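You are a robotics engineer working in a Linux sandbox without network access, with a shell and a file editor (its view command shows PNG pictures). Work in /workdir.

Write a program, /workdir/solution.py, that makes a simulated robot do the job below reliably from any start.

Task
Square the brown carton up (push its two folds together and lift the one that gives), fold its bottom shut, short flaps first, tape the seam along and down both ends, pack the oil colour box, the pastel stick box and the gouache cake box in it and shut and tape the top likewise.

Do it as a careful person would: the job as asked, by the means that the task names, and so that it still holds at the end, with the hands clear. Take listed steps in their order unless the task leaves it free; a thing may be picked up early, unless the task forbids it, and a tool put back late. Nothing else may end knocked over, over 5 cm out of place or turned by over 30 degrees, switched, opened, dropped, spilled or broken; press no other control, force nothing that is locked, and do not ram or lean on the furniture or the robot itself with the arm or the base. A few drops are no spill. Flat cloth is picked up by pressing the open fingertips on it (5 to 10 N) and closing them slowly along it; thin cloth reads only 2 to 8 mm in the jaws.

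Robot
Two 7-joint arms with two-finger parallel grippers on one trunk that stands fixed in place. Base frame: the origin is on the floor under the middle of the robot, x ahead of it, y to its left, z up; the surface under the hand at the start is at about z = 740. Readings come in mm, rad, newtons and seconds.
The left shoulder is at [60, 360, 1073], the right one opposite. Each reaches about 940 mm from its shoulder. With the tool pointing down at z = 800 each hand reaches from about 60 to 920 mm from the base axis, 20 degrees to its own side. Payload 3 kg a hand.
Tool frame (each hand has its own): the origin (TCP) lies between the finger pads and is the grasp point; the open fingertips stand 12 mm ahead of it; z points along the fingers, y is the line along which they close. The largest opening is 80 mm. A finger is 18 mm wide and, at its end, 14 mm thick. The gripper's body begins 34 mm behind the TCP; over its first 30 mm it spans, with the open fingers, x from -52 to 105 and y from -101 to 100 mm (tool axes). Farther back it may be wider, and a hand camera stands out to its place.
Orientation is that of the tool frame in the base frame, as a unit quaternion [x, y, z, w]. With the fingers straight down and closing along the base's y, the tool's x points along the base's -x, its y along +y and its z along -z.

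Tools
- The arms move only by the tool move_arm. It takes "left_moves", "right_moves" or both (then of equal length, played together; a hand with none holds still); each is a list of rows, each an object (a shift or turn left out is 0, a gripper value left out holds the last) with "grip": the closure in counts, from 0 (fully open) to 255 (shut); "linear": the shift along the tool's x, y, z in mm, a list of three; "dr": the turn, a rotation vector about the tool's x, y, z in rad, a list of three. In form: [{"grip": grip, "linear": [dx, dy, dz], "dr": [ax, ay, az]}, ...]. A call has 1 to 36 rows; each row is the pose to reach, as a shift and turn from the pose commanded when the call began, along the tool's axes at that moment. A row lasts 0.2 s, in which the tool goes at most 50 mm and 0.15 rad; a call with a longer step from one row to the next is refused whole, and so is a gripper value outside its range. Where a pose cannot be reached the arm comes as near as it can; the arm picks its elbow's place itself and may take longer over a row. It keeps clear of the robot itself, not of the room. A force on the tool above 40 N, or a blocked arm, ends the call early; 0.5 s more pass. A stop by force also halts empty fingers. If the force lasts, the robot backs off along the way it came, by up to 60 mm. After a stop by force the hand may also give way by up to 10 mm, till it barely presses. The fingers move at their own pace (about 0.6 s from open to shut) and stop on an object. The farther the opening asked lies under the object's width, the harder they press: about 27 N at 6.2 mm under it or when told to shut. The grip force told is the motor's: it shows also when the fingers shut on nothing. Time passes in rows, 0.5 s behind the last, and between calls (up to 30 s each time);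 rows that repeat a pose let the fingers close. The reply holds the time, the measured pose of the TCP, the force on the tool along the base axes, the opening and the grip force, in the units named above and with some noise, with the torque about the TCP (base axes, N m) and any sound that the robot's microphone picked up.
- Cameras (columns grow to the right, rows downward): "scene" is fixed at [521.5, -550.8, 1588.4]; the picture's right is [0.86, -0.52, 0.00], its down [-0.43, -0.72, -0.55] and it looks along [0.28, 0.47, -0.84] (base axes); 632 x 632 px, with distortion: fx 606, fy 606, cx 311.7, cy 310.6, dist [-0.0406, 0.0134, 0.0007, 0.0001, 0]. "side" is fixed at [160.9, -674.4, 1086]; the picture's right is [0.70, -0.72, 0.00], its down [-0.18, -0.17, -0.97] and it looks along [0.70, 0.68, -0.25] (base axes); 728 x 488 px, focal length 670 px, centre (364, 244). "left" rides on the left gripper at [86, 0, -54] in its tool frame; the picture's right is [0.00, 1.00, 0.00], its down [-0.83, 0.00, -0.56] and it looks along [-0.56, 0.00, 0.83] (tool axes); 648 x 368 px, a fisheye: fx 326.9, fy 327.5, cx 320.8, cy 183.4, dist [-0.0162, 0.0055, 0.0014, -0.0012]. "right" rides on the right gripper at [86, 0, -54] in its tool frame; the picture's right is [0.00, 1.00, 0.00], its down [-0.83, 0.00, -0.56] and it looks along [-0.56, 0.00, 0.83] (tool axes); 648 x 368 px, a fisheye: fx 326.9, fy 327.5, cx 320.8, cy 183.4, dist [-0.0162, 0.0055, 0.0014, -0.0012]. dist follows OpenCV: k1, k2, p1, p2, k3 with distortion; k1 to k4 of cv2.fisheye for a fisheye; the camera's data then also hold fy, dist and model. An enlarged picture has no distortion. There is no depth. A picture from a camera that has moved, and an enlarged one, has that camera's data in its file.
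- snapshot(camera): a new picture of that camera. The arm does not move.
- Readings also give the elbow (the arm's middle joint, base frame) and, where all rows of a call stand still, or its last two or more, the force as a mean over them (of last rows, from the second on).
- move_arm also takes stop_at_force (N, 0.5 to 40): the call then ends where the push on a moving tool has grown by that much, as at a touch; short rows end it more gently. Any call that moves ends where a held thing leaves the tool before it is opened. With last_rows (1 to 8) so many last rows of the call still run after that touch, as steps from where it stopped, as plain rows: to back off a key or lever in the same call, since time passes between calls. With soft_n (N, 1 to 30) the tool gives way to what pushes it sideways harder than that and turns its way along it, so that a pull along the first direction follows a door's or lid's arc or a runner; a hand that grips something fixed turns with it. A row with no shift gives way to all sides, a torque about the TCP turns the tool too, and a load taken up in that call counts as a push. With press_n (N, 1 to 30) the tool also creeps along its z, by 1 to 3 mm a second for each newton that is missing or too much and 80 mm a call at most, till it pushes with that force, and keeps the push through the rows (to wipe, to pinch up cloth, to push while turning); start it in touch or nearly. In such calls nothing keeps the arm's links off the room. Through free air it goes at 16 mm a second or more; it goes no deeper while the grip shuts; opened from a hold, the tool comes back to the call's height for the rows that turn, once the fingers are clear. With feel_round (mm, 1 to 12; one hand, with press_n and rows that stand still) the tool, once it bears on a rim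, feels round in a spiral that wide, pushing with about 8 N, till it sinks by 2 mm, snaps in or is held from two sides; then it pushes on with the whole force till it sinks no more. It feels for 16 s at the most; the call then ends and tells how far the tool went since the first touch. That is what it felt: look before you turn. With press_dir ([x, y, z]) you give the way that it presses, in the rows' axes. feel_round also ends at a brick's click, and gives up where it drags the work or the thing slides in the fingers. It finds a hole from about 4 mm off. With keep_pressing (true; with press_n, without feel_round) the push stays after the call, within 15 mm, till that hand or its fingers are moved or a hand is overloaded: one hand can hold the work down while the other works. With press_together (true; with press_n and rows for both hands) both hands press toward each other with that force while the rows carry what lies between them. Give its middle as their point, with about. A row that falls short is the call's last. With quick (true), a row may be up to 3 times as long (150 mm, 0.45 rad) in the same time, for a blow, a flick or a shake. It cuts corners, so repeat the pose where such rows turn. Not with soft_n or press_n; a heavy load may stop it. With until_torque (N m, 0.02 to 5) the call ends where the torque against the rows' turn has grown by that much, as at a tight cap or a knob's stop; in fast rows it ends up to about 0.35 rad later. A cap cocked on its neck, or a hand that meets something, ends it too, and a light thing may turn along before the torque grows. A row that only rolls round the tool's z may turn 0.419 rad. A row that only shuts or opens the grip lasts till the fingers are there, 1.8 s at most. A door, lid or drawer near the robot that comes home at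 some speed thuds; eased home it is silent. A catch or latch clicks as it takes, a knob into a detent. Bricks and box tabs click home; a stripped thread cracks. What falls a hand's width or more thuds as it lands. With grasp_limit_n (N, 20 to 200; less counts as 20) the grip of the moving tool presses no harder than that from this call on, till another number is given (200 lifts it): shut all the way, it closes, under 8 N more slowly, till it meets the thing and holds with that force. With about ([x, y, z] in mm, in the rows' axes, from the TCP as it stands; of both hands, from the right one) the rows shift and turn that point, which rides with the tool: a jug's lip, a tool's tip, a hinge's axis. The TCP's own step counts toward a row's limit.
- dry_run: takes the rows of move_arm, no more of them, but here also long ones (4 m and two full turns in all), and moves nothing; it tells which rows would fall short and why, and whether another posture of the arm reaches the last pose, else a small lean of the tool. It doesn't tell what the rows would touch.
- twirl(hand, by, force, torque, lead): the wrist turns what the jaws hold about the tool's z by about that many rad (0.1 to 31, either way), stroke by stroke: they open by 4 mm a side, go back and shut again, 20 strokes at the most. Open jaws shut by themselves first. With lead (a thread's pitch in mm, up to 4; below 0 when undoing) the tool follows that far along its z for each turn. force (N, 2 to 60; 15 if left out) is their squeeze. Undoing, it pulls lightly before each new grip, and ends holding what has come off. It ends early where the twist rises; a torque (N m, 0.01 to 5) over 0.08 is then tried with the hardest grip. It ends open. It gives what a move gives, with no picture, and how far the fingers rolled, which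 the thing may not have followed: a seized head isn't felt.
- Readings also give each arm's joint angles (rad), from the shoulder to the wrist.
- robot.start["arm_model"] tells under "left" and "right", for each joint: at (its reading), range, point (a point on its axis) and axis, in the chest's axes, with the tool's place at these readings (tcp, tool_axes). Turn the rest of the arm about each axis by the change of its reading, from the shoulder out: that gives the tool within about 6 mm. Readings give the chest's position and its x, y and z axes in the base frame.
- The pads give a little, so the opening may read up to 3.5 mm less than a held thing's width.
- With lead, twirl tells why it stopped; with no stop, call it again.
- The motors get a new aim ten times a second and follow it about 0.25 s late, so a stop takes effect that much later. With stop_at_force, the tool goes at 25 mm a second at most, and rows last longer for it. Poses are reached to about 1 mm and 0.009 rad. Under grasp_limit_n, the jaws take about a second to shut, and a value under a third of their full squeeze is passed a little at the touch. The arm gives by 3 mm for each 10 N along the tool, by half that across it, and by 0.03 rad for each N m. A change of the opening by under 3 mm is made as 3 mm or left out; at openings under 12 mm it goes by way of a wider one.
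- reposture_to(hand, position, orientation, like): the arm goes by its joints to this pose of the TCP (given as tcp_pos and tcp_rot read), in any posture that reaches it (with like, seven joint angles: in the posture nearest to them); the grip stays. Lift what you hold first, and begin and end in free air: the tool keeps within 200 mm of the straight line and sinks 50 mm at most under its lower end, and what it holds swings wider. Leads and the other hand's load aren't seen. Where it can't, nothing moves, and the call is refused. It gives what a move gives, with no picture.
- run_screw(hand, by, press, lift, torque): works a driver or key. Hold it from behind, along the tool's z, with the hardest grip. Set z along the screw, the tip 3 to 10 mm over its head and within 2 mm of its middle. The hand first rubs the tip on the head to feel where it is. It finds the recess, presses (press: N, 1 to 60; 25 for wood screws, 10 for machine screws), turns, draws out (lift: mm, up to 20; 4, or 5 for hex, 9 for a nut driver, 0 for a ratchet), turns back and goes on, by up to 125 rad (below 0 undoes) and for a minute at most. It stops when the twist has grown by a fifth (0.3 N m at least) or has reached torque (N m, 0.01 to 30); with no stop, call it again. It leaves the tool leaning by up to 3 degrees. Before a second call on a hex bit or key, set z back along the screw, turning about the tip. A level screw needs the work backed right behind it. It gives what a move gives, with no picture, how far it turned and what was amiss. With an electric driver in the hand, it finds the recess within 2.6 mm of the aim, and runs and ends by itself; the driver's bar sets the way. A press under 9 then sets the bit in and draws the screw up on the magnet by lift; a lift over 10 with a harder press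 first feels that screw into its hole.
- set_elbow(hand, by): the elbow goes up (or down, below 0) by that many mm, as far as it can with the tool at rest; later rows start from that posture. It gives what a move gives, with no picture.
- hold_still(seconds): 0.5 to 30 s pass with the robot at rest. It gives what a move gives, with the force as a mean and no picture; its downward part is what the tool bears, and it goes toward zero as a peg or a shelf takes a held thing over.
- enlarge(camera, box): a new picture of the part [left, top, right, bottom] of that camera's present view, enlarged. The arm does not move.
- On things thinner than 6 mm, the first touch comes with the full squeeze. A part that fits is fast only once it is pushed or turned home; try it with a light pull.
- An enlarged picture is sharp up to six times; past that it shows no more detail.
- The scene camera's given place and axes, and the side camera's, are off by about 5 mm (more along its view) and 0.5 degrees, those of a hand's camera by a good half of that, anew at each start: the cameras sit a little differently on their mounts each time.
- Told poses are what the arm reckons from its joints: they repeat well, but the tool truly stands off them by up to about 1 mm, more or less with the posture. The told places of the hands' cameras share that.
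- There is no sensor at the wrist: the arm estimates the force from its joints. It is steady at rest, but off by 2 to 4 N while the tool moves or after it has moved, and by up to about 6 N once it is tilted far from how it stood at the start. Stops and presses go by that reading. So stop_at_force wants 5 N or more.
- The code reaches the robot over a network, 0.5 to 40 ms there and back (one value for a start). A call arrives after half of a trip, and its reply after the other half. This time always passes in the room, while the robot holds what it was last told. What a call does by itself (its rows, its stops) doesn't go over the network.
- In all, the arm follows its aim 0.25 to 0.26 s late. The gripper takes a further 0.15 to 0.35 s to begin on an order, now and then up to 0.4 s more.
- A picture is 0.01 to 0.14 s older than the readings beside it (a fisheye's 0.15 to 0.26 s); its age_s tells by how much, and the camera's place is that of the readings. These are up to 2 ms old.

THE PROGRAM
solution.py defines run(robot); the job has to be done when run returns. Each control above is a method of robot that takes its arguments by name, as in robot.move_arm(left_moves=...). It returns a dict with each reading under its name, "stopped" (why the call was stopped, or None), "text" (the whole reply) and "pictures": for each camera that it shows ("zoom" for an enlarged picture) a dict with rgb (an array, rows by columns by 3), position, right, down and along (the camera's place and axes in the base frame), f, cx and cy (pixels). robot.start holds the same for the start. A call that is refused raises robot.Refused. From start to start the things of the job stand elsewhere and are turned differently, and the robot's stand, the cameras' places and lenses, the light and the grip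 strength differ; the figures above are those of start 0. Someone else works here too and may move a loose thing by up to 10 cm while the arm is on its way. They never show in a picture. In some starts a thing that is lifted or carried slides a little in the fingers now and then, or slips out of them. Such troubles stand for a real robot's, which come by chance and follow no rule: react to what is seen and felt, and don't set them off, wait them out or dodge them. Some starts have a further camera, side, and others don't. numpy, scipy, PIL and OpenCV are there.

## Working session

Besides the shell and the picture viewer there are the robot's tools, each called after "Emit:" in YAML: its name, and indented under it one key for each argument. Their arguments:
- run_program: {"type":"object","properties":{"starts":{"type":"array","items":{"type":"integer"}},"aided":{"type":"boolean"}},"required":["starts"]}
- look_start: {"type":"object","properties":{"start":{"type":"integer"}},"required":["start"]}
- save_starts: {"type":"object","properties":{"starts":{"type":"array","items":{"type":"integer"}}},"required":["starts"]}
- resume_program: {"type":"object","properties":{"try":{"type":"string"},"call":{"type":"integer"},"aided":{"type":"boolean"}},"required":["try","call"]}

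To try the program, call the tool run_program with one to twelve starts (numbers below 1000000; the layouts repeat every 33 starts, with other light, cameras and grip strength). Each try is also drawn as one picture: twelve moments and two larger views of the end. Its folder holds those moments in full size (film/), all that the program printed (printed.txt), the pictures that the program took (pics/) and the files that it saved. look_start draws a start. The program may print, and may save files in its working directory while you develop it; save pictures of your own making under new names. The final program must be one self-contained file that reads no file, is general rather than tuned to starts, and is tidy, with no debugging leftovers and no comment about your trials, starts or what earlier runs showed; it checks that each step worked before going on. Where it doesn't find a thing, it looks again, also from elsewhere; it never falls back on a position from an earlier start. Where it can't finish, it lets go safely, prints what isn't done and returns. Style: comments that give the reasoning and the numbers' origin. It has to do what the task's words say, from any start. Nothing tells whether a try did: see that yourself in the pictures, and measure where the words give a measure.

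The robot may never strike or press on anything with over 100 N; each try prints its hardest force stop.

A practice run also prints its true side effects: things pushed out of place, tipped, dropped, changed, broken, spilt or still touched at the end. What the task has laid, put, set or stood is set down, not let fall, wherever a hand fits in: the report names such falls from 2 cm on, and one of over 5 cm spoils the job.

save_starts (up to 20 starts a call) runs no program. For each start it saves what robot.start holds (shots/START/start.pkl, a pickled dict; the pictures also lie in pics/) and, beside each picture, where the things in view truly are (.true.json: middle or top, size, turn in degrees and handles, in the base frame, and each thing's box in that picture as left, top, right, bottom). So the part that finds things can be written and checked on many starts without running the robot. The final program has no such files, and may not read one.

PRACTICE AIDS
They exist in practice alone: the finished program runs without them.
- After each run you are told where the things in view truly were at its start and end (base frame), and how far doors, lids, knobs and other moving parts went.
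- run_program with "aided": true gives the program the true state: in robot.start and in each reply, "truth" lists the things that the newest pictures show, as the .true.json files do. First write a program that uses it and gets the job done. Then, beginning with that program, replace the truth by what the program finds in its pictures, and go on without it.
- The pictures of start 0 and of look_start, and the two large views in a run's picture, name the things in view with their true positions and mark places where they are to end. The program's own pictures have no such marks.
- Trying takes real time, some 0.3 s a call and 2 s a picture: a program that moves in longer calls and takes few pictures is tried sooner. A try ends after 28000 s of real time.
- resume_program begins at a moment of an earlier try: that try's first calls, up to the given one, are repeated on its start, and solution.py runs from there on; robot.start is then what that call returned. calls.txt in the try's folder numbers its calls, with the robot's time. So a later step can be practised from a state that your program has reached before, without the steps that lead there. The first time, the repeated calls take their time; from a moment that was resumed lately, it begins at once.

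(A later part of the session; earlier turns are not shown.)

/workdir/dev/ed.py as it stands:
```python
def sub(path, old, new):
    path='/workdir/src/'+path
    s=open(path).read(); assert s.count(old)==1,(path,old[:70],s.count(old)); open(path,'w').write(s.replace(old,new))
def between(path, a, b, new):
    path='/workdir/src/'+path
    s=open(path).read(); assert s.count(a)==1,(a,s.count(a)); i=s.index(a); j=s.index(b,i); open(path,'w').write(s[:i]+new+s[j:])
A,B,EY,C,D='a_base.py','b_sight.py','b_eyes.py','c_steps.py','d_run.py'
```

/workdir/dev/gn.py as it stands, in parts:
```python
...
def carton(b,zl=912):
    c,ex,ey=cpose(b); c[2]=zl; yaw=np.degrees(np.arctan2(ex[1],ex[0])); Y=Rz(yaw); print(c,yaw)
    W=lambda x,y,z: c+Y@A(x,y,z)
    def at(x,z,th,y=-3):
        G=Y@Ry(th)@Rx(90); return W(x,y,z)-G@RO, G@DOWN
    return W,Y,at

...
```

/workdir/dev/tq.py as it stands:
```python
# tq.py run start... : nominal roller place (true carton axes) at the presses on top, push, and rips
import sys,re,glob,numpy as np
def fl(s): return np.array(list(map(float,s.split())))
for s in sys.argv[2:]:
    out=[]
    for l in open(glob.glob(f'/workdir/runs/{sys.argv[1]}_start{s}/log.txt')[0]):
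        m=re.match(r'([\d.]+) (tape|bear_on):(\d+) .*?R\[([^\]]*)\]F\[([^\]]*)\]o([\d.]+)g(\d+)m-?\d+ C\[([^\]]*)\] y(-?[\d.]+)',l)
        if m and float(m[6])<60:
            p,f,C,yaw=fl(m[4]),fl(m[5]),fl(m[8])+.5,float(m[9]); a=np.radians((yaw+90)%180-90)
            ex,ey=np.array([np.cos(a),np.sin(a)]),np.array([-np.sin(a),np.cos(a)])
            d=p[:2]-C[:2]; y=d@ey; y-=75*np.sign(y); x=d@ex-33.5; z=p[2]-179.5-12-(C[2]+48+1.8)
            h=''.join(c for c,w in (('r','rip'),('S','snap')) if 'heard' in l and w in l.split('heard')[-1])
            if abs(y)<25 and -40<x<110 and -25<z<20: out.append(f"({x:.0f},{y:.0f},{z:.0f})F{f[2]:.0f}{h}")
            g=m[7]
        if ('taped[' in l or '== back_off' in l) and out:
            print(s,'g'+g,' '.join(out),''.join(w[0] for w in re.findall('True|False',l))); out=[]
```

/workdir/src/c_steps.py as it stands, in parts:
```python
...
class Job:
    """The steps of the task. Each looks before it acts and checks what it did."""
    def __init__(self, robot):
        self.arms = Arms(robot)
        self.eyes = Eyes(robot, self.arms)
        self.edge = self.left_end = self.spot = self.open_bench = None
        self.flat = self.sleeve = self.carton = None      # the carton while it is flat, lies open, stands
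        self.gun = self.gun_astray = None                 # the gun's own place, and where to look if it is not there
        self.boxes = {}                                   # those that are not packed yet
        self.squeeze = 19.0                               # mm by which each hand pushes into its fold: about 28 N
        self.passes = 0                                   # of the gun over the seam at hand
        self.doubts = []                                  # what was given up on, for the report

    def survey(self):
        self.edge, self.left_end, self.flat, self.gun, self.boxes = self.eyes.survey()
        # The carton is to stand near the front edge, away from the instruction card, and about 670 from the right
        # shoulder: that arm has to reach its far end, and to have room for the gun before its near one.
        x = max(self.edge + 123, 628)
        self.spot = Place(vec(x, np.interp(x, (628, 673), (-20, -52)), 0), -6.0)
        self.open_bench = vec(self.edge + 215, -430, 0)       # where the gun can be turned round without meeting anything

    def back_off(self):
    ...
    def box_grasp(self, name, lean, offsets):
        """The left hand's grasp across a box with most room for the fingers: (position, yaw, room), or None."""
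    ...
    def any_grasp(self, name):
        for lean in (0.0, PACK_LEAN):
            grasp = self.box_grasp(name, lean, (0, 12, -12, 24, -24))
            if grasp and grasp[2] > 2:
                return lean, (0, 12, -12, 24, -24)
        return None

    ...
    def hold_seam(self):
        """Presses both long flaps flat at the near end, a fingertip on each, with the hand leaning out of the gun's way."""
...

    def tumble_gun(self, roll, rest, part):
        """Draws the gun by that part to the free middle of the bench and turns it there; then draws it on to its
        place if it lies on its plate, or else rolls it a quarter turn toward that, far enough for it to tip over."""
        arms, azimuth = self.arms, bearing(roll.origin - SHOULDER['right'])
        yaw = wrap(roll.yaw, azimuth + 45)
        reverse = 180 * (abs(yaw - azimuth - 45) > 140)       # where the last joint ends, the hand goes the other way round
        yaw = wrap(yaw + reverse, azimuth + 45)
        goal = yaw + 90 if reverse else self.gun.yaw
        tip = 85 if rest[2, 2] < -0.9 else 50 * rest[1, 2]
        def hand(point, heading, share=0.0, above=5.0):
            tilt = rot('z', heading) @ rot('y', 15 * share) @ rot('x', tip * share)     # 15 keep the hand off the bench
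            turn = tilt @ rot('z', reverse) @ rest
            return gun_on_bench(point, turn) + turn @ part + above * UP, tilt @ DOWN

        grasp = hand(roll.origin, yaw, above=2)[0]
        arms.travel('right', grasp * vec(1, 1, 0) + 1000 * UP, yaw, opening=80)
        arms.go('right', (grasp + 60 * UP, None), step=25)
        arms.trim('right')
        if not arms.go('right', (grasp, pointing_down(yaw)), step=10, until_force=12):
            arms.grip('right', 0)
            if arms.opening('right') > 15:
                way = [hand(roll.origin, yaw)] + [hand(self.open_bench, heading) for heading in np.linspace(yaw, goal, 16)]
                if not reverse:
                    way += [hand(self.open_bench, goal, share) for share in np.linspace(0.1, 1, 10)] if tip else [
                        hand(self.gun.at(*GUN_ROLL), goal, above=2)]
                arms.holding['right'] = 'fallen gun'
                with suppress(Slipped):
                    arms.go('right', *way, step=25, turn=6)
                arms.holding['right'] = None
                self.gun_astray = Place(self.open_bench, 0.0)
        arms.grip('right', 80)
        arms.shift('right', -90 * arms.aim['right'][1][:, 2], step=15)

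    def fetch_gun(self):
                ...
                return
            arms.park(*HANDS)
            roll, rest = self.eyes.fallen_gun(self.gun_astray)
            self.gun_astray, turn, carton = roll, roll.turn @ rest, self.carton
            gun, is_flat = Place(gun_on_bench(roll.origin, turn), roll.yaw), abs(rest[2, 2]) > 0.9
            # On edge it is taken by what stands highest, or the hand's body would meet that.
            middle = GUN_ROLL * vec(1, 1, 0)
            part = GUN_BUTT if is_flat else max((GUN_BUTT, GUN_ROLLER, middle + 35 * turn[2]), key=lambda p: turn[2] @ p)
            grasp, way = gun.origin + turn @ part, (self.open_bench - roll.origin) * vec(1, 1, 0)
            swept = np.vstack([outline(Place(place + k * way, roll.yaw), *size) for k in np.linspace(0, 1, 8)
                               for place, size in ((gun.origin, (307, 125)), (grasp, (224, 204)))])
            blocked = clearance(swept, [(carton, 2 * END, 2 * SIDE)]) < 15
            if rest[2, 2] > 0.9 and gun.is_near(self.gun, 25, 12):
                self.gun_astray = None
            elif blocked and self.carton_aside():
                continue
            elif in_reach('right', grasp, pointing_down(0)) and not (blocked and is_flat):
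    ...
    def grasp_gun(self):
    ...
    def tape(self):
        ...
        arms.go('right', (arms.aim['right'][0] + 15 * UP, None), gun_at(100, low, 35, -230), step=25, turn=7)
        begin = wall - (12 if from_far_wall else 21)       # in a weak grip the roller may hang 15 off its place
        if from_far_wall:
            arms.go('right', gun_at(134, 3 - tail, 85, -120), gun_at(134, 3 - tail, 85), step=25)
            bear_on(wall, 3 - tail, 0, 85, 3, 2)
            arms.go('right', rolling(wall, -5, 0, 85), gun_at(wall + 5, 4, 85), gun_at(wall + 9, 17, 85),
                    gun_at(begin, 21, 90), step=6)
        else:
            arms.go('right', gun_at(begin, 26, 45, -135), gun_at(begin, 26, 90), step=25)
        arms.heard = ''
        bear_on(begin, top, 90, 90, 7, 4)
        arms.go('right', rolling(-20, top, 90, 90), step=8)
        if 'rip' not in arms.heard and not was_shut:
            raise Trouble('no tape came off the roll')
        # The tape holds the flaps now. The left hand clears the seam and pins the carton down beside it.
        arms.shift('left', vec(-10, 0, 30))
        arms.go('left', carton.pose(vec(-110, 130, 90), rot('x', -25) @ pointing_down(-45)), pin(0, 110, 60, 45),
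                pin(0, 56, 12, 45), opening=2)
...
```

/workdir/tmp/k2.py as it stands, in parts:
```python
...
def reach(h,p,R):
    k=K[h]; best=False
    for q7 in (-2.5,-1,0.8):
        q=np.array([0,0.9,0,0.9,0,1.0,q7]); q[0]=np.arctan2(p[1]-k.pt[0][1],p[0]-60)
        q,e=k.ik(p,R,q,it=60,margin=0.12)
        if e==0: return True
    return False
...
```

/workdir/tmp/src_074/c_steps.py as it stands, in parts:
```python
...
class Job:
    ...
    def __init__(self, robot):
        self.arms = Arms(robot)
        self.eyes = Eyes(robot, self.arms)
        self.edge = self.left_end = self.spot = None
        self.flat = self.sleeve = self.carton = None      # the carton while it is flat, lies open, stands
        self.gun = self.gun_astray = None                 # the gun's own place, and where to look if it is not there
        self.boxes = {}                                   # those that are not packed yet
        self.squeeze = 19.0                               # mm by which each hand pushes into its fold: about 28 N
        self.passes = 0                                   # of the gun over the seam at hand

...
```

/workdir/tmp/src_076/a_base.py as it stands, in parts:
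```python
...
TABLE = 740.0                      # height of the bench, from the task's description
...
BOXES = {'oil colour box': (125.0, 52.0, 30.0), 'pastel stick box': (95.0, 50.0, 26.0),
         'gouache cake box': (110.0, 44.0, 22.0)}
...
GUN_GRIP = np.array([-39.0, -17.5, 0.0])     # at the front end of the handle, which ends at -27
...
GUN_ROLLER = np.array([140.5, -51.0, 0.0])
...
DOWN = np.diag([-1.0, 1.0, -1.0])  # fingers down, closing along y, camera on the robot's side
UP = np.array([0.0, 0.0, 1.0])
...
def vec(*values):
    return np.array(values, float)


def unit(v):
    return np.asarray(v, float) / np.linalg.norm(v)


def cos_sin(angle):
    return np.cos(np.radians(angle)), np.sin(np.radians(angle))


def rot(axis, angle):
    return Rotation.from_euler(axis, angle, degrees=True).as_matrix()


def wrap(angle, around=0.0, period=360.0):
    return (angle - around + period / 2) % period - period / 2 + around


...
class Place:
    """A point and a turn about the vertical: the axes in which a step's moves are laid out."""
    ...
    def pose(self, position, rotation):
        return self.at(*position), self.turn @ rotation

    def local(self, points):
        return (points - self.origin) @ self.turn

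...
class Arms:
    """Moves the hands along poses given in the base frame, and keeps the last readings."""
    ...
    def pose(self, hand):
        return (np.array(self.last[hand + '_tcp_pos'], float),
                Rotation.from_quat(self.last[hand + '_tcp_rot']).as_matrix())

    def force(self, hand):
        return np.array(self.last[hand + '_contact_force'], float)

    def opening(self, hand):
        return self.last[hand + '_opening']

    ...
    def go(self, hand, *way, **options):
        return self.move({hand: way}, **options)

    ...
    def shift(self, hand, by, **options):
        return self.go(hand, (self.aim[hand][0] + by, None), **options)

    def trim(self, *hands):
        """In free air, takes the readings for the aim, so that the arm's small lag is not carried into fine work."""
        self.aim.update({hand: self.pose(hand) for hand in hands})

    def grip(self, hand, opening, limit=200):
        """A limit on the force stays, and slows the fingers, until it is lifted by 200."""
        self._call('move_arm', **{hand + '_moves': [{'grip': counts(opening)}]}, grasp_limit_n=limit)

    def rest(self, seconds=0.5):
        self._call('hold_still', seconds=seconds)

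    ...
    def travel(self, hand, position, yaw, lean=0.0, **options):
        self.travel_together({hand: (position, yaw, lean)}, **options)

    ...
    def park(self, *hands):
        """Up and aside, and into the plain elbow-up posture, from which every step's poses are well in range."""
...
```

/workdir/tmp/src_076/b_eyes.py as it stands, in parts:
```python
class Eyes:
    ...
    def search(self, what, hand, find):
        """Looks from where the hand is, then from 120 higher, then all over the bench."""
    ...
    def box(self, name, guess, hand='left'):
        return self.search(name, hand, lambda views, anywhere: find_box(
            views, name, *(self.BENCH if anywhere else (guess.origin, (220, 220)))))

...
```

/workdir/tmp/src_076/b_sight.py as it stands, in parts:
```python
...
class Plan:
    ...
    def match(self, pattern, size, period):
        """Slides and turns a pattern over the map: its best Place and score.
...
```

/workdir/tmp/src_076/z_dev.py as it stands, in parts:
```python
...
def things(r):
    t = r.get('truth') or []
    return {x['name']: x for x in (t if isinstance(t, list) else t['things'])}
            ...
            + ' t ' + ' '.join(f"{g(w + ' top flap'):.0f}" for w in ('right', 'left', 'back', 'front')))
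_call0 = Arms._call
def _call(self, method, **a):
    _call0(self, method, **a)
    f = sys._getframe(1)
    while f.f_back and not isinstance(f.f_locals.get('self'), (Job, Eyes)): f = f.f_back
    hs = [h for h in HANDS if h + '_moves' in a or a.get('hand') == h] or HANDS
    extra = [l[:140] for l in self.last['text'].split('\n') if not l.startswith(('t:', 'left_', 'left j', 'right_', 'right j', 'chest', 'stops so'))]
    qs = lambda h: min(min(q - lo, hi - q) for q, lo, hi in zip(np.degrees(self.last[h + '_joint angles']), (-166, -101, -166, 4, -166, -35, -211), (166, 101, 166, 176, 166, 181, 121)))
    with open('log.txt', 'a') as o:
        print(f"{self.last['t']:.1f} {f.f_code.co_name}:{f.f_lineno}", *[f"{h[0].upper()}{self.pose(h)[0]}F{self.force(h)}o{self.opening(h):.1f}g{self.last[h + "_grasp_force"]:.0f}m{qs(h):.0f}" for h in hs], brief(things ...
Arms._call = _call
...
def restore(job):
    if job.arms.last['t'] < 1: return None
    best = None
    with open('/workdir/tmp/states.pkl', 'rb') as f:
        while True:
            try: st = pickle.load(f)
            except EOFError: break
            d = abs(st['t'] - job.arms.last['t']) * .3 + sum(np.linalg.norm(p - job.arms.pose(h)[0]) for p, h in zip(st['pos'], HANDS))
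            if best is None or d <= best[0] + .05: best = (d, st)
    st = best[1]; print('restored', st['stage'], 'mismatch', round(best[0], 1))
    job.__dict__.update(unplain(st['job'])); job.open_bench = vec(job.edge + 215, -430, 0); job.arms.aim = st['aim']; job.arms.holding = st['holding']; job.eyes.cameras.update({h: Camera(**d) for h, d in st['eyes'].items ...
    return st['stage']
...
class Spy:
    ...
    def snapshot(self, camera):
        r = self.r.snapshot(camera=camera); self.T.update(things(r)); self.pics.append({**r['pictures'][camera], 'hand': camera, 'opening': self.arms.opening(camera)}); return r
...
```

```bash
cd /workdir; dev/callat 076:250 fold_long_flaps; dev/callat 076:253 fold_long_flaps; dev/callat 076:259 fold_long_flaps; cat dev/x2.py | head -40; ls -la tmp/states.pkl
```

```text
runs/076_start250 t=284.7
173 283.7 s move_arm
174 284.7 s hold_still
175 284.7 s snapshot
176 284.7 s snapshot
177 289.4 s move_arm
runs/076_start253 t=336.4
215 335.4 s move_arm
216 336.4 s hold_still
217 336.4 s snapshot
218 336.4 s snapshot
219 341.1 s move_arm
runs/076_start259 t=322.3 1099.6
202 321.3 s move_arm
203 322.3 s hold_still
204 322.3 s snapshot
205 322.3 s snapshot
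206 327.2 s move_arm
--
629 1098.6 s move_arm
630 1099.6 s hold_still
631 1099.6 s snapshot
632 1099.7 s snapshot

# own drops: the fingers open on the way from the gun's place to the carton
DROP = dict(left=None)
_c1 = Arms._call
def _c2(self, method, **a):
    rows = a.get('right_moves')
    if DROP['left'] is not None and self.holding['right'] == 'gun' and rows:
        k = DROP['left']; DROP['left'] -= len(rows)
        if k < len(rows):
            DROP['left'] = None
            rows = [dict(r) for r in rows[:k + 3]]
            for r in rows[k:]: r['grip'] = counts(45)
            _c1(self, method, **{**a, 'right_moves': rows}); self.trim('right'); self.holding['right'] = None
            self.rest(1.5); note('DROPPED at', self.pose('right')[0], 'pitch', np.degrees(np.arcsin(self.pose('right')[1][2, 0])))
            raise Slipped('own drop')
    _c1(self, method, **a)
Arms._call = _c2
_tape = Job.tape
def tape(self):
    seed = int(abs(self.gun.origin[0] * 7 + self.gun.origin[1] * 13) * 100) % 1000
    rng = np.random.default_rng(seed)
    for k in rng.permutation(DROPS):
        DROP['left'] = int(k + rng.integers(-2, 3)); note('drop planned at row', DROP['left'])
        try: _tape(self); print('no drop'); break
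        except Slipped as e: note('slipped', e)
        for attempt in range(3):
            try:
                self.back_off(); self.look(); self.fetch_gun(); break
            except Trouble as e: print('recovery:', e); note(''.join(traceback.format_exc().splitlines(True)[-7:]))
        else: raise Stop
        print('recovered at', round(self.arms.last['t']))
        if not self.carton.is_near(self.spot, 15, 5): self.slide_shut(self.spot)
    raise Stop
Job.tape = tape
DROPS = [15, 25, 31, 38, 44]
-rw-r--r-- 1 agent agent 2374581 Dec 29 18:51 tmp/states.pkl
```

```bash
cd /workdir; dev/lg 076:253 "fallen_gun\[|== |gun\[|Trouble|Reach|Slipped" 400 170 | sed -n '12,50p'
```

```text
 # == fetch_gun at t=336.4
 # == hold_seam at t=347.2
 # 26 gun[1] [707.8 -465.3 9.3] ERR [3.8 0.7 -0.7]
 raise Trouble('no tape came off the roll')
<run_path>.Trouble: no tape came off the roll
 # == back_off at t=397.7
 # 28 fallen_gun[4] (array([781. , -409.5, -146.2]), array([0., 0., -1.])) ERR [-1.1 -1.9 1.8]
 # 29 fallen_gun[2] (array([732.5, -436. , -147.3]), array([0., 0., -1.])) ERR [0.5 -3. 1.7]
 # 30 fallen_gun[2] (array([729.8, -433.5, -147.8]), array([0., 0., -1.])) ERR [0.9 -2.8 1.2]
 # 31 fallen_gun[2] (array([725.3, -431.5, -147.8]), array([0., 0., -1.])) ERR [1.4 -2.9 2.2]
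 # 32 fallen_gun[2] (array([728.2, -430. , -147.8]), array([0., 0., -1.])) ERR [1.3 -2.4 1.2]
 # 33 fallen_gun[2] (array([735.9, -434. , -148.1]), array([0., 0., -1.])) ERR [1.1 -3.5 1.9]
 # 34 fallen_gun[2] (array([729.9, -433.6, -148.6]), array([0., 0., -1.])) ERR [0.1 -2.4 1.4]
 # 35 fallen_gun[2] (array([722.6, -430.6, -147.8]), array([0., 0., -1.])) ERR [0.7 -2.9 2.2]
 # 36 fallen_gun[2] (array([727.6, -430.4, -147.9]), array([0., 0., -1.])) ERR [1.7 -2.8 1.1]
 # 37 fallen_gun[2] (array([721.7, -430.2, -148.7]), array([0., 0., -1.])) ERR [-1.1 -3.1 0.3]
 # 38 fallen_gun[2] (array([726. , -430.4, -146.9]), array([0., 0., -1.])) ERR [1. -3.1 2.1]
 # 39 fallen_gun[2] (array([727.1, -429. , -147.2]), array([0., 0., -1.])) ERR [2.1 -2.9 1.8]
 raise Trouble('the tape gun could not be brought back')
<run_path>.Trouble: the tape gun could not be brought back
 # == back_off at t=798.8
 # 41 fallen_gun[2] (array([724.3, -429.6, -147.6]), array([0., 0., -1.])) ERR [0.4 -2.8 1.4]
 # 42 fallen_gun[2] (array([722.9, -430.2, -147.2]), array([0., 0., -1.])) ERR [0.9 -3.1 1.8]
 # 43 fallen_gun[2] (array([730.4, -433.9, -147.3]), array([0., 0., -1.])) ERR [0.5 -1.9 1.7]
 # 44 fallen_gun[2] (array([732.9, -433. , -148.]), array([0., 0., -1.])) ERR [2. -3.4 2.]
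 # 45 fallen_gun[2] (array([728.9, -431.5, -147.3]), array([0., 0., -1.])) ERR [0.9 -2.6 1.7]
 # 46 fallen_gun[2] (array([735.2, -434.9, -147.6]), array([0., 0., -1.])) ERR [0.2 -2.1 2.4]
 # 47 fallen_gun[2] (array([732.1, -433.1, -148.7]), array([0., 0., -1.])) ERR [1.4 -3. 1.3]
 # 48 fallen_gun[2] (array([727.8, -430.8, -148.3]), array([0., 0., -1.])) ERR [0.9 -2.4 1.7]
 # 49 fallen_gun[2] (array([727.4, -431.1, -149.4]), array([0., 0., -1.])) ERR [0.7 -2.4 1.6]
 # 50 fallen_gun[2] (array([725.5, -432.3, -149.1]), array([0., 0., -1.])) ERR [0.8 -3.4 1.9]
 # 51 fallen_gun[2] (array([725.3, -431.5, -149.9]), array([0., 0., -1.])) ERR [0.8 -3.1 1.1]
 # 52 fallen_gun[2] (array([725.7, -429.8, -150.4]), array([0., 0., -1.])) ERR [1.2 -2.7 1.6]
 raise Trouble('the tape gun could not be brought back')
<run_path>.Trouble: the tape gun could not be brought back
 # == back_off at t=1188.2
 # 54 fallen_gun[2] (array([725.1, -430.7, -149.2]), array([0., 0., -1.])) ERR [0.4 -2.9 1.8]
 # 55 fallen_gun[2] (array([729.5, -431.1, -149.7]), array([0., 0., -1.])) ERR [1.9 -2.6 1.3]
 # 56 fallen_gun[2] (array([721.3, -430.3, -149.8]), array([0., 0., -1.])) ERR [0.7 -2.9 1.2]
```

```bash
cd /workdir; awk '$1>372 && $1<462' runs/076_start253/log.txt | grep -v "^  #" | sed 's/  */ /g; s/\[ /[/g; s/ C\[.* t [0-9na -]*//' | cut -c1-170 | head -48; echo; dev/lg 076:255 "fallen_gun\[|== |gun\[|Trouble|Reach|Slipped" 400 150 | sed -n '12,24p'
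```

```text
373.6 tape:1619 R[758.6 -44.3 1114.8]F[3.5 0.8 -6.1]o22.1g30m57
374.9 tape:1621 R[760.6 -43.4 1103.3]F[4. 0.2 5.6]o22.1g30m55
378.5 tape:1622 R[644.7 -30.8 1103.5]F[5.4 0. 6.2]o22.1g30m62
380.2 back_off:972 L[539.9 -12.9 992.6]F[1.4 0.9 1.2]o46.4g0m48
380.9 back_off:974 L[539.6 -12.4 1000.4]F[0.7 0.5 1.8]o46.4g0m48
383.8 back_off:974 L[500. 380.6 1100. ]F[-0.9 1.7 -0.1]o79.4g0m41
385.6 back_off:964 R[645.4 -29.7 1169.8]F[3.7 -0.4 -5.7]o22.1g30m64
388.3 return_gun:1552 R[683. -310.8 1050.4]F[3. 1.3 0.1]o0.0g23m62heard: thud stopped in row 11 (right hand): the held thing left the tool; the commanded pose is now the 
390.0 back_off:972 R[665. -376.7 1063.3]F[3.9 1.4 -0.8]o0.0g23m63
390.7 back_off:974 R[664.7 -377.1 1063.3]F[3.5 1.2 -0.3]o0.0g23m63
395.8 back_off:974 R[499.9 -380.2 1099.5]F[-0.9 -0.1 -1.3]o79.7g0m41
397.7 back_off:974 R[499.9 -380. 1099.9]F[-2. -0.2 -0.7]o79.7g0m41
400.2 hover:875 L[597.7 117.9 1167. ]F[-1.1 2.5 0.4]o79.4g0m78 R[565.6 -160.5 1167. ]F[-0.1 -0.7 -0.7]o79.7g0m67
401.2 shoot:801 L[597.5 118.3 1167.1]F[-1.3 2. 0.8]o79.4g0m78 R[565.4 -160.4 1167.4]F[0.2 -0.7 -1. ]o79.7g0m67
404.0 fetch_gun:1484 L[597.5 118.3 1167. ]F[-1.3 1.9 0.6]o79.4g0m78
406.4 fetch_gun:1484 L[500.2 380.5 1099.5]F[-0.4 1.1 0.2]o79.4g0m41
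407.1 fetch_gun:1484 R[565.6 -160.4 1167.3]F[-2.9 -1. -1.2]o79.7g0m68
408.8 fetch_gun:1484 R[499.5 -380.6 1099.9]F[-0.4 0.2 -0.6]o79.7g0m40
410.5 fallen_gun:856 R[568.2 -164.8 1093.9]F[-1.3 -0.6 -1.2]o79.7g0m59
411.5 shoot:801 L[500.1 380.2 1099.5]F[-0.5 0. 0.3]o79.4g0m41 R[568.2 -164.4 1093.4]F[-2.6 0. -0.3]o79.7g0m59
413.9 fallen_gun:856 R[489.3 -25.1 1093.6]F[0.5 -0.5 -1.6]o79.7g0m59
414.9 shoot:801 L[500.1 380.3 1099.6]F[-0.7 0.2 0.2]o79.4g0m41 R[489.3 -25.4 1093.7]F[0.4 -0.7 -1.5]o79.7g0m59
422.1 fallen_gun:856 R[648.3 -477.4 1094.1]F[-1.7 0.3 -0.4]o79.7g0m71
423.1 shoot:801 L[500. 380.4 1099.6]F[-0.1 0.4 0.5]o79.4g0m41 R[648.2 -477.6 1093.1]F[-1.5 0. -1.3]o79.7g0m71
425.4 fallen_gun:856 R[658.3 -317.7 1093.6]F[-1.7 0.1 -0.6]o79.7g0m71
426.4 shoot:801 L[500.1 380.3 1099.6]F[0.1 0. 0.6]o79.4g0m41 R[658.3 -318. 1093.5]F[-1.6 -0.2 -0.8]o79.7g0m71
436.4 fetch_gun:1504 R[606.2 -397.5 976.2]F[-1.4 0.6 0.9]o79.7g0m31
438.1 drag:1082 R[755.7 -406.5 838.3]F[-2.2 0.3 2. ]o1.0g0m18
439.2 drag:1085 R[754.5 -408.6 816.2]F[-1.9 -0.4 2.5]o1.0g0m16
440.7 drag:1085 R[755. -408.1 812.9]F[-9.9 0.2 19.6]o1.0g0m16
442.2 drag:1085 R[694.2 -428. 811.1]F[3.4 2.4 12. ]o0.6g0m8[-7 39 0 126 -4 -27 -179]
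443.1 drag:1085 R[691.7 -428.8 839.5]F[-1.9 -0.4 1.1]o1.0g0m11[-8 34 0 128 -5 -23 -178]
443.9 fetch_gun:1484 L[500.2 380.2 1099.6]F[-0.4 1.2 -0.9]o79.4g0m41
445.0 fetch_gun:1484 L[500.2 380.2 1099.6]F[-0.6 1.1 -0.9]o79.4g0m41
446.3 fetch_gun:1484 R[691.4 -428.8 999.2]F[-2.2 0.6 1.1]o1.0g0m31
450.4 fetch_gun:1484 R[499. -380.6 1098.2]F[-0.2 -0.7 -1.5]o79.7g0m40
452.1 fallen_gun:856 R[553.2 -494.8 1091.1]F[-0.8 0.2 -1.6]o79.7g0m52
453.1 shoot:801 L[500.2 380.2 1099.5]F[-0.6 1.3 -0.3]o79.4g0m41 R[553.5 -494.8 1091.4]F[-0.6 -0.2 -0.9]o79.7g0m52
455.6 fallen_gun:856 R[570.5 -335.3 1091.9]F[-1.8 -0.3 -1.6]o79.7g0m52
456.6 shoot:801 L[500.2 380.2 1099.6]F[-0.6 1.4 -0.3]o79.4g0m41 R[570.5 -335.8 1091.7]F[-0.9 0.2 -1.4]o79.7g0m52

 # == fetch_gun at t=319.3
 # == hold_seam at t=330.3
 # 22 gun[1] [757.7 -615.8 9.3] ERR [3.7 0.2 -0.7]
 raise Slipped(f'something slipped from the {hand} hand')
<run_path>.Slipped: something slipped from the right hand
 # == back_off at t=362.6
 # 24 fallen_gun[4] (array([943.3, -542.6, -123.2]), array([0., 0., 1.])) ERR [1.5 -3.6 -0.2]
 # 25 fallen_gun[2] (array([772.9, -446.4, -143.6]), array([0., 0., 1.])) ERR [1.3 -1.2 -0.6]
 # 26 fallen_gun[2] (array([766.8, -436.4, -150.5]), array([0., 0., 1.])) ERR [0.5 -0.9 -0.5]
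 # 27 fallen_gun[2] (array([766.2, -433.4, -152.]), array([0., 0., 1.])) ERR [0.5 -1.6 -0.]
 # 28 fallen_gun[2] (array([766.1, -431.1, -152.7]), array([0., 0., 1.])) ERR [0.7 -0.6 0.3]
 # 29 fallen_gun[2] (array([766.9, -431.9, -152.3]), array([0., 0., 1.])) ERR [0.3 -1.2 0.7]
 # 30 fallen_gun[2] (array([765.9, -431.3, -152.8]), array([0., 0., 1.])) ERR [-0.4 -0.9 0.2]
```

```bash
cd /workdir; cat > dev/x3.py <<'E'

# where does a strip start?
def roller_true(job):
    T = things(job.arms.last); g = T.get('red tape gun')
    if not g: return 'no gun'
    c, h = vec(*g['centre']), vec(*g['handles'][0]); tr = job.arms.pose('right')
    ty = tr[1][:, 1]                       # the gun's y is the tool's y
    d = c - h; ex = unit(d - (d @ ty) * ty); ez = np.cross(ex, ty)
    p = c + 140.5 * ex - 51 * ty
    try:
        w = T['brown carton']; a = wrap(w['yaw'], 0, 180); pl = Place(vec(*w['centre']), a); q = pl.local(p); q[1] -= 75 * np.sign(q[1]); q[2] -= 49.8 + 12
    except Exception: return 'no carton'
    return f"roller {q} axis {np.degrees(np.arcsin(ez @ pl.turn[:, 2])):.1f} dy {d @ ty:.0f} len {np.linalg.norm(d):.0f} gun tilt {g['tilt']}"
def tape(self):
    arms = self.arms
    self.hold_seam(); carton = self.carton
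    lever = GUN_ROLLER - GUN_GRIP
    def gun_at(x, z, pitch, y=-3.0):
        turn = rot('y', pitch) @ rot('x', 90)
        return carton.pose(vec(x, y, z) - turn @ lever, turn @ DOWN)
    arms.park('right'); self.grasp_gun()
    arms.go('right', *map(self.gun_raised, np.linspace(0.1, 1, 10)), step=20)
    low = TABLE + 30 - carton.origin[2]
    arms.go('right', (arms.aim['right'][0] + 15 * UP, None), gun_at(100, low, 35, -230), step=25, turn=7)
    arms.go('right', gun_at(92, 26, 45, -135), gun_at(92, 26, 90), step=25)
    self.eyes.robot.snapshot(camera='scene') if False else self.arms.robot.snapshot(camera='scene')
    for x, y, pitch in SPOTS:
        arms.go('right', gun_at(x, 26, pitch, y), step=25)
        arms.heard = ''; f0 = arms.force('right')
        arms.go('right', gun_at(x + 1.5, 10.5, pitch, y), step=4); arms.rest()
        print((x, y, pitch), 'push', arms.force('right') - f0, roller_true(self), 'HEARD', arms.heard[:40])
        if 'rip' in arms.heard:
            arms.heard = ''; arms.go('right', gun_at(x, 125, pitch, y), step=25); print('   up:', arms.heard[:30])
        else: arms.go('right', gun_at(x, 26, pitch, y), step=10)
    raise Stop
Job.tape = tape
SPOTS = [(92, -3, 90), (92, 5, 90), (92, 13, 90), (92, 21, 90), (92, -11, 90), (92, -3, 80), (60, -3, 90), (60, 9, 90), (98, -3, 90), (104, -3, 90), (110, -3, 90)]
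E
dev/m "" dev/x3.py; echo ok
```

```text
ok
```

Emit:
resume_program:
  try: "076_start250"
  call: 176
  aided: true

```text
start 250: the program ran to its end; ended at 365 s after 63 calls; force stops 0; side effects: cp carton back bottom is still touched; cp carton front bottom is still touched; cp gun is still touched; picture: runs/077_start250/film.png
truly, at the start (base frame, mm): brown carton middle [647.0, -56.0, 742.0], turned -85.0 degrees; oil colour box middle [631.0, 221.0, 755.0], turned 144.0 degrees; brown carton inside top [605.0, -59.0, 818.0], turned -85.0 degrees; pastel stick box middle [826.0, 142.0, 753.0], turned 179.0 degrees; gouache cake box middle [799.0, 238.0, 751.0], turned 25.0 degrees; brown carton back bottom flap middle [573.0, -212.0, 751.0], turned to 0.0 degrees (shut 90.0, open 0.0); brown carton back wall middle [659.0, -205.0, 751.0], turned to 178.0 degrees (shut 90.0, open 0.0); brown carton right bottom flap middle [580.0, -247.0, 744.0], turned to -0.0 degrees (shut 90.0, open 0.0); brown carton right wall middle [662.0, -241.0, 744.0], turned to 2.0 degrees (shut 90.0, open 0.0); brown carton back top flap middle [745.0, -198.0, 751.0], turned to 0.0 degrees (shut 90.0, open 0.0); brown carton right top flap middle [744.0, -234.0, 744.0], turned to -0.0 degrees (shut 90.0, open 0.0); brown carton front bottom flap middle [561.0, -63.0, 742.0], turned to 0.0 degrees (shut 90.0, open 0.0); brown carton left bottom flap middle [562.0, -28.0, 748.0], turned to 0.0 degrees (shut 90.0, open 0.0); brown carton left wall middle [644.0, -21.0, 748.0], turned to 2.0 degrees (shut 90.0, open 0.0); brown carton front top flap middle [733.0, -49.0, 742.0], turned to 0.0 degrees (shut 90.0, open 0.0); brown carton left top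 flap middle [727.0, -14.0, 748.0], turned to 0.0 degrees (shut 90.0, open 0.0)
truly, at the end (base frame, mm): brown carton middle [677.0, 20.0, 864.0], turned 174.0 degrees; oil colour box middle [636.0, 255.0, 755.0], turned 180.0 degrees; brown carton inside top [670.0, -56.0, 906.0], turned 174.0 degrees; pastel stick box middle [756.0, 355.0, 753.0], turned -180.0 degrees; gouache cake box middle [776.0, 255.0, 751.0], turned 0.0 degrees; brown carton right bottom flap middle [593.0, -51.0, 908.0], turned to 90.0 degrees (shut 90.0, open 0.0); red tape gun middle [826.0, -67.0, 1078.0], turned -97.0 degrees; brown carton right wall middle [555.0, -45.0, 864.0], turned to 87.4 degrees (shut 90.0, open 0.0); brown carton back bottom flap middle [660.0, -94.0, 912.0], turned to 90.3 degrees (shut 90.0, open 0.0); brown carton front bottom flap middle [674.0, -18.0, 912.0], turned to 90.3 degrees (shut 90.0, open 0.0); brown carton back wall middle [656.0, -132.0, 864.0], turned to 92.6 degrees (shut 90.0, open 0.0); brown carton right top flap middle [555.0, -45.0, 782.0], turned to 0.0 degrees (shut 90.0, open 0.0); brown carton left bottom flap middle [740.0, -62.0, 908.0], turned to 90.0 degrees (shut 90.0, open 0.0); brown carton back top flap middle [656.0, -131.0, 778.0], turned to 1.4 degrees (shut 90.0, open 0.0); brown carton front top flap middle [677.0, 20.0, 778.0], turned to 0.6 degrees (shut 90.0, open 0.0); brown carton left wall middle [778.0, -67.0, 864.0], turned to 87.4 degrees (shut 90.0, open 0.0)
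truly, parts that move: brown carton back bottom flap turns from 90 (shut) to 0 (open) degrees: 0 at the start, -2 to 90.3 on the way, 90.3 at the end; brown carton back wall turns from 90 (shut) to 0 (open) degrees: 178 at the start, 47.6 to 178 on the way, 92.6 at the end; brown carton right bottom flap turns from 90 (shut) to 0 (open) degrees: -0 at the start, -0 to 117.3 on the way, 90 at the end; brown carton right wall turns from 90 (shut) to 0 (open) degrees: 2 at the start, 2 to 132.4 on the way, 87.4 at the end; brown carton back top flap turns from 90 (shut) to 0 (open) degrees: 0 at the start, -0.7 to 2.1 on the way, 1.4 at the end; brown carton right top flap turns from 90 (shut) to 0 (open) degrees: -0 at the start, -0 to -0 on the way, 0 at the end; brown carton front bottom flap turns from 90 (shut) to 0 (open) degrees: 0 at the start, -7.7 to 90.3 on the way, 90.3 at the end; brown carton left bottom flap turns from 90 (shut) to 0 (open) degrees: 0 at the start, 0 to 118 on the way, 90 at the end
restored fetch_gun mismatch 0.3
(92, -3, 90) push [ 0.9 -0.3  3.2] roller [ 89.7 -34.8   3.7] axis 16.9 dy 17 len 95 gun tilt 72 HEARD 
(92, 5, 90) push [0.4 0.5 3.1] roller [ 89.7 -27.6   3. ] axis 17.3 dy 17 len 96 gun tilt 72 HEARD 
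(92, 13, 90) push [-0.2  1.6  4.7] roller [ 90.  -18.2   2.6] axis 16.8 dy 17 len 96 gun tilt 72 HEARD 
(92, 21, 90) push [0.3 0.7 3.5] roller [ 90.1 -11.7   3. ] axis 17.4 dy 16 len 96 gun tilt 72 HEARD 
(92, -11, 90) push [ 0.4 -0.6  3.8] roller [ 89.6 -46.3   3.5] axis 18.0 dy 16 len 96 gun tilt 72 HEARD 
(92, -3, 80) push [-0.2 -0.5  3. ] roller [ 87.3 -39.3   4. ] axis 18.0 dy 16 len 95 gun tilt 72 HEARD 
(60, -3, 90) push [-0.6  0.9  1.4] roller [ 57.4 -38.3   3.7] axis 18.2 dy 17 len 95 gun tilt 72 HEARD 
(60, 9, 90) push [-0.9 -0.1  1.3] roller [ 57.2 -26.3   3.7] axis 18.2 dy 17 len 95 gun tilt 72 HEARD 
(98, -3, 90) push [ 1.  -1.   2.7] roller [ 95.7 -39.3   3.7] axis 18.2 dy 17 len 95 gun tilt 71 HEARD 
(104, -3, 90) push [0.8 1.2 3.5] roller [101.6 -38.6   3.7] axis 18.2 dy 17 len 95 gun tilt 71 HEARD 
(110, -3, 90) push [0.8 0.3 0.8] roller [107.6 -38.8   3.7] axis 18.2 dy 17 len 95 gun tilt 71 HEARD
```

```bash
cd /workdir
python3 - <<'E'
import re,glob,collections
W={'oil':52,'pas':50,'gou':44}
for f in sorted(glob.glob('runs/07[56]_start*/log.txt')):
    out=[];name='?'
    for l in open(f):
        m=re.search(r"box\[\d+\] \('(\w+)'",l)
        if m: name=m[1]
        m=re.match(r'[\d.]+ pick:\d+ L\[([^\]]*)\]F\[[^\]]*\]o([\d.]+)g(\d+)',l)
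        if m and int(m[3])>0 and float(m[1].split()[2])<775: out.append(f"{name[0]}{float(m[2])-W[name]:.1f}/{m[3]}")
    print(f[5:17],' '.join(out[:9]))
E
```

```text
075_start201 o-1.0/19 p-0.2/18 g-2.1/17 o-1.0/18 p-0.2/18 g-3.8/18
075_start202 o-1.0/16 p-0.3/16 g-1.9/16 o-0.7/16 p0.0/16 g-1.9/16
075_start204 o-0.9/19 g-2.1/18 p-0.1/20 o-0.9/19 p-0.1/21 g-2.1/19
075_start205 o-0.9/19 p-0.2/20 g-1.9/19 o-0.9/19 p-0.1/20 p-0.2/20 p-0.1/20 g-1.7/19
075_start207 o-1.1/17 p-0.1/18
075_start208 o-0.8/16 p-0.2/16 g-2.2/15 o-0.8/16 p0.0/16 g-2.5/15
075_start210 o-52.0/30 o-0.9/19 p-0.3/18 g-1.7/19 o-0.9/18 p1.1/18 g-1.7/18
075_start211 o-1.0/18 p-0.2/19 g-1.7/17 o-0.8/18 p-0.2/18 g-1.7/18
075_start213 o-1.0/18 p-0.2/21 p-0.2/20 g-3.4/16 o-1.0/18 p0.0/20 g-4.2/18
075_start214 p-0.2/19 o-1.0/18 g-2.2/17 o-0.9/18 p0.0/18 g-2.2/18
075_start215 o-1.0/18 p-0.2/17 g-3.3/16
075_start217 o-1.2/20 g-2.8/17 p-0.1/19
076_start233 p-0.2/21 g-1.8/20 o-0.8/21 p-0.2/21 g-1.8/21
076_start240 o-1.0/18 p-0.2/18 g-1.8/18 o-0.8/18 p-0.2/18 g-1.8/18
076_start250 o-1.0/19 g-1.8/20 p-0.3/20
076_start252 o-1.0/17 g-2.5/16 p-0.2/18 o-1.0/18 p0.0/17 g-3.4/18
076_start253 o-1.1/17 p-0.1/18 g-2.4/16 g-2.7/16
076_start255 o-0.7/16 p-0.2/16 g-2.2/15
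076_start256 o-0.7/17 g-1.8/17 p-0.2/17 o-0.7/17 p0.2/16 g-1.8/20 g-1.8/17
076_start259 o-1.0/19 p-0.4/19 g-1.8/18 o-0.7/19 p0.0/20 g-1.8/18
076_start260 p-50.0/24 p-0.3/19 o-1.0/19 g-2.4/17 o-1.0/20 p0.0/20 g-2.7/18
076_start261 o-1.0/18 p-0.3/18 g-2.0/17 o-1.0/18 p-0.1/18 g-2.0/18
076_start262 o-0.8/18 g-2.4/16 p-0.1/18 o-0.8/18 p-0.1/18 g-2.7/16
076_start263 o-1.1/22 g-6.1/20 g-7.8/22 g-7.0/22 g-7.3/22 g-8.0/22 g-7.5/22 g-7.8/21 g-8.0/22
```

```bash
cd /workdir; grep -n "" runs/076_start263/log.txt | sed -n '8,60p' | sed 's/  */ /g; s/\[ /[/g; s/ C\[.* t [0-9na -]*//' | cut -c1-150 | grep -A14 -m1 "gou" ; ls runs/076_start263/ runs/076_start263/obs | head -20
```

```text
30: # 4 box[1] ('gou', array([675.3, 244.5, 16.9])) ERR [-0.7 0.5 -0.1]
31:49.3 pick:1024 L[675.5 243.9 790.5]F[1.8 -0.1 -1.2]o63.8g0m62
32:51.1 pick:1025 L[675.6 244.2 758.5]F[0.2 0.8 -1.5]o63.8g0m59
33:52.8 pick:1026 L[675.5 244.1 758.6]F[0. 1.5 -2. ]o37.9g20m59heard: crack
34:53.9 pick:1032 L[675.5 244.1 758.6]F[0.5 1.6 -2.1]o63.8g0m59
35:55.2 pick:1033 L[675.6 243.9 859.3]F[1.4 1.1 -2.1]o63.8g0m61
36:56.2 shoot:801 L[675.7 244. 859. ]F[1.2 1. -2.3]o63.8g0m61 R[500.2 -379.8 1100.1]F[-0.2 -0.3 0. ]o79.9g0m41
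37: # 5 box[1] ('gou', array([675.8, 243.6, 13.7])) ERR [-0.2 0.6 -3.3]
38:57.6 pick:1015 L[675.7 243.3 859.1]F[0.9 -0.1 -2.8]o63.8g0m58
39:58.7 shoot:801 L[675.6 243.1 859.1]F[1. -0.1 -2.8]o63.8g0m58 R[500.2 -379.9 1100.1]F[-0.2 -0.3 0.1]o79.9g0m41
40: # 6 box[1] ('gou', array([676. , 241.2, 16.7])) ERR [0. -1.8 -0.3]
41:60.2 pick:1024 L[676. 241. 790.4]F[0.3 1.3 -1. ]o63.8g0m62
42:62.0 pick:1025 L[676. 241.2 758.1]F[-0.6 -0.9 -1.3]o63.8g0m59
43:63.6 pick:1026 L[676. 241.2 758.2]F[-1. -1. 0.1]o36.2g22m59
44:64.8 pick:1032 L[675.9 241.2 758.2]F[-0.8 -0.8 -1.1]o64.3g0m59
runs/076_start263/:
calls.txt
film
film.png
log.txt
obs
pics
printed.txt
solution.py

runs/076_start263/obs:
001_survey.pkl
002_box.pkl
003_box.pkl
004_box.pkl
005_box.pkl
006_box.pkl
007_box.pkl
008_box.pkl
009_box.pkl
```

```bash
cd /workdir; python3 - <<'E'
exec(open('/workdir/dev/ed.py').read())
sub(C,"""            arms.go('right', gun_at(begin, 26, 45, -135), gun_at(begin, 26, 90), step=25)
""","""            # In short legs: within one the hand goes straight, so that a turning gun would dip onto the carton's edge.
            arms.go('right', *(gun_at(begin, 30, pitch, y) for pitch, y in np.linspace((45, -135), (90, -3), 8)), step=25)
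""")
sub(C,"self.edge = self.left_end = self.spot = self.open_bench = None","self.edge = self.left_end = self.spot = None")
sub(C,"""        self.open_bench = vec(self.edge + 215, -430, 0)       # where the gun can be turned round without meeting anything
""","")
sub(C,"""    def tumble_gun(self, roll, rest, part):""","""    def open_bench(self, heading):
        \"\"\"Where the roll of a gun that points this way has room, with the handle over the bench and within reach.\"\"\"
        return vec(self.edge + 155 + 60 * cos_sin(heading)[0], -430, 0)

    def tumble_gun(self, roll, rest, part):""")
sub(C,"""                way = [hand(roll.origin, yaw)] + [hand(self.open_bench, heading) for heading in np.linspace(yaw, goal, 16)]
""","""                way = [hand(roll.origin, yaw)]
                way += [hand(self.open_bench(heading + reverse), heading) for heading in np.linspace(yaw, goal, 16)]
""")
sub(C,"hand(self.open_bench, goal, share)","hand(self.open_bench(goal), goal, share)")
sub(C,"self.gun_astray = Place(self.open_bench, 0.0)","self.gun_astray = Place(self.open_bench(goal + reverse), 0.0)")
sub(C,"(self.open_bench - roll.origin)","(self.open_bench(roll.yaw) - roll.origin)")
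s=open('/workdir/src/z_dev.py').read()
s=s.replace(" job.open_bench = vec(job.edge + 215, -430, 0);"," job.__dict__.pop('open_bench', 0);")
s=s.replace("_call0 = Arms._call","""def roller_true(arms):
    T = things(arms.last); g = T.get('red tape gun')
    if not g or arms.holding['right'] != 'gun': return ''
    c, h = vec(*g['centre']), vec(*g['handles'][0]); p, r = arms.pose('right'); ty = r[:, 1]
    d = c - h; ex = unit(d - (d @ ty) * ty)
    return f"TW{np.degrees(np.arcsin(ex @ r[:, 2])):.0f},{(c + 140.5 * ex - 51 * ty - p) @ r - (-179.5, -33.5, 0)}".replace(' ', '_')
_call0 = Arms._call""")
s=s.replace("if 'truth' in self.last else '', *extra","if 'truth' in self.last else '', roller_true(self), *extra")
open('/workdir/src/z_dev.py','w').write(s)
E
cat > dev/x4.py <<'E'

def clear_bench(self):
    arms = self.arms
    for name in BOXES:
        width = BOXES[name][1]
        g = self.any_grasp(name)
        if not g: print('no grasp', name); continue
        lean, offsets = g
        position, yaw, _ = self.box_grasp(name, lean, offsets)
        arms.travel('left', position + 100 * UP, yaw, lean, opening=width + 20)
        self.boxes[name] = self.eyes.box(name, self.boxes[name])
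        position, yaw, _ = self.box_grasp(name, lean, offsets)
        arms.trim('left'); arms.go('left', (position, None), step=10, until_force=10)
        out = []
        for depth in (-1, 0, 0.3, 0.6, 0.9, 1.25, 1.55, 1.9, 2.2):
            arms.grip('left', width + 5, limit=20); arms.heard = ''
            arms.grip('left', width - depth, limit=20); a = (arms.opening('left') - width, arms.last['left_grasp_force'])
            arms.rest(); f0 = arms.force('left')
            out.append(f"{depth}: {a[0]:.1f}/{a[1]:.1f} {arms.opening('left') - width:.1f}/{arms.last['left_grasp_force']:.1f}{arms.heard}")
            if arms.last['left_grasp_force'] > 13: break
        print(name, ' | '.join(out))
        arms.grip('left', width + 20); arms.shift('left', 100 * UP)
    raise Stop
Job.clear_bench = clear_bench
E
dev/m "" dev/x4.py; dev/callat 076:263 survey
```

```text
runs/076_start263 t=18.3
16 16.5 s move_arm
17 18.3 s move_arm
18 26.3 s move_arm
```

Emit:
resume_program:
  try: "076_start263"
  call: 17
  aided: false

```text
start 263: the program ran to its end; ended at 111 s after 75 calls; force stops 0; side effects: none; picture: runs/078_start263/film.png
truly, at the start (base frame, mm): brown carton middle [612.0, -112.0, 742.0], turned -97.0 degrees; oil colour box middle [552.0, 205.0, 755.0], turned -77.0 degrees; brown carton inside top [570.0, -107.0, 818.0], turned -97.0 degrees; pastel stick box middle [641.0, 96.0, 753.0], turned -90.0 degrees; gouache cake box middle [676.0, 244.0, 751.0], turned -163.0 degrees; brown carton back bottom flap middle [507.0, -250.0, 751.0], turned to 0.0 degrees (shut 90.0, open 0.0); brown carton back wall middle [593.0, -261.0, 751.0], turned to 178.0 degrees (shut 90.0, open 0.0); brown carton right bottom flap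 middle [506.0, -285.0, 744.0], turned to -0.0 degrees (shut 90.0, open 0.0); brown carton back top flap middle [678.0, -272.0, 751.0], turned to 0.0 degrees (shut 90.0, open 0.0); brown carton front bottom flap middle [526.0, -101.0, 742.0], turned to 0.0 degrees (shut 90.0, open 0.0); brown carton left bottom flap middle [535.0, -67.0, 748.0], turned to 0.0 degrees (shut 90.0, open 0.0); brown carton left wall middle [616.0, -77.0, 748.0], turned to 2.0 degrees (shut 90.0, open 0.0); brown carton front top flap middle [698.0, -123.0, 742.0], turned to 0.0 degrees (shut 90.0, open 0.0); brown carton left top flap middle [698.0, -88.0, 748.0], turned to 0.0 degrees (shut 90.0, open 0.0); red tape gun middle [654.0, -466.0, 769.0], turned 10.0 degrees
truly, at the end (base frame, mm): brown carton middle [612.0, -112.0, 742.0], turned -97.0 degrees; oil colour box middle [552.0, 205.0, 755.0], turned -78.0 degrees; brown carton inside top [570.0, -107.0, 818.0], turned -97.0 degrees; pastel stick box middle [641.0, 96.0, 753.0], turned -90.0 degrees; gouache cake box middle [676.0, 244.0, 751.0], turned -163.0 degrees; brown carton left wall middle [616.0, -77.0, 748.0], turned to 2.0 degrees (shut 90.0, open 0.0); brown carton left top flap middle [698.0, -88.0, 748.0], turned to 0.0 degrees (shut 90.0, open 0.0); brown carton left bottom flap middle [535.0, -67.0, 748.0], turned to 0.0 degrees (shut 90.0, open 0.0); brown carton right bottom flap middle [506.0, -285.0, 744.0], turned to -0.0 degrees (shut 90.0, open 0.0); brown carton back bottom flap middle [507.0, -250.0, 751.0], turned to 0.0 degrees (shut 90.0, open 0.0); brown carton back wall middle [593.0, -261.0, 751.0], turned to 178.0 degrees (shut 90.0, open 0.0); red tape gun middle [654.0, -466.0, 769.0],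 turned 10.0 degrees; brown carton front top flap middle [698.0, -123.0, 742.0], turned to 0.0 degrees (shut 90.0, open 0.0); brown carton front bottom flap middle [526.0, -101.0, 742.0], turned to 0.0 degrees (shut 90.0, open 0.0); brown carton back top flap middle [678.0, -272.0, 751.0], turned to 0.0 degrees (shut 90.0, open 0.0)
truly, parts that move: brown carton back bottom flap turns from 90 (shut) to 0 (open) degrees: 0 at the start, 0 to 0 on the way, 0 at the end; brown carton back wall turns from 90 (shut) to 0 (open) degrees: 178 at the start, 178 to 178 on the way, 178 at the end; brown carton right bottom flap turns from 90 (shut) to 0 (open) degrees: -0 at the start, -0 to -0 on the way, -0 at the end; brown carton back top flap turns from 90 (shut) to 0 (open) degrees: 0 at the start, 0 to 0 on the way, 0 at the end; brown carton front bottom flap turns from 90 (shut) to 0 (open) degrees: 0 at the start, 0 to 0 on the way, 0 at the end; brown carton left bottom flap turns from 90 (shut) to 0 (open) degrees: 0 at the start, 0 to 0 on the way, 0 at the end; brown carton left wall turns from 90 (shut) to 0 (open) degrees: 2 at the start, 2 to 2 on the way, 2 at the end; brown carton front top flap turns from 90 (shut) to 0 (open) degrees: 0 at the start, 0 to 0 on the way, 0 at the end
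restored survey mismatch 0.6
oil colour box -1: 1.0/0.2 1.0/0.1 | 0: 0.1/0.4 0.1/0.2 | 0.3: 0.1/0.0 0.1/0.0 | 0.6: 0.1/2.1 0.1/1.7 | 0.9: 0.1/1.8 0.1/2.4 | 1.25: -0.2/4.1 -0.2/4.1 | 1.55: -0.4/6.2 -0.4/6.0 | 1.9: -0.4/5.5 -0.4/5.8 | 2.2: -0.4/6.5 -0.4/6.4
pastel stick box -1: 0.6/0.3 0.6/0.1 | 0: 0.2/0.8 0.2/0.8 | 0.3: 0.2/1.9 0.2/2.0 | 0.6: -0.1/17.2 -0.1/18.2
gouache cake box -1: 0.9/0.2 0.9/0.0 | 0: -0.1/0.2 -0.1/0.6 | 0.3: -0.1/0.3 -0.1/0.5 | 0.6: -0.3/1.4 -0.3/1.5 | 0.9: -0.3/2.5 -0.3/2.0 | 1.25: -3.2/16.9 -3.4/15.8
```

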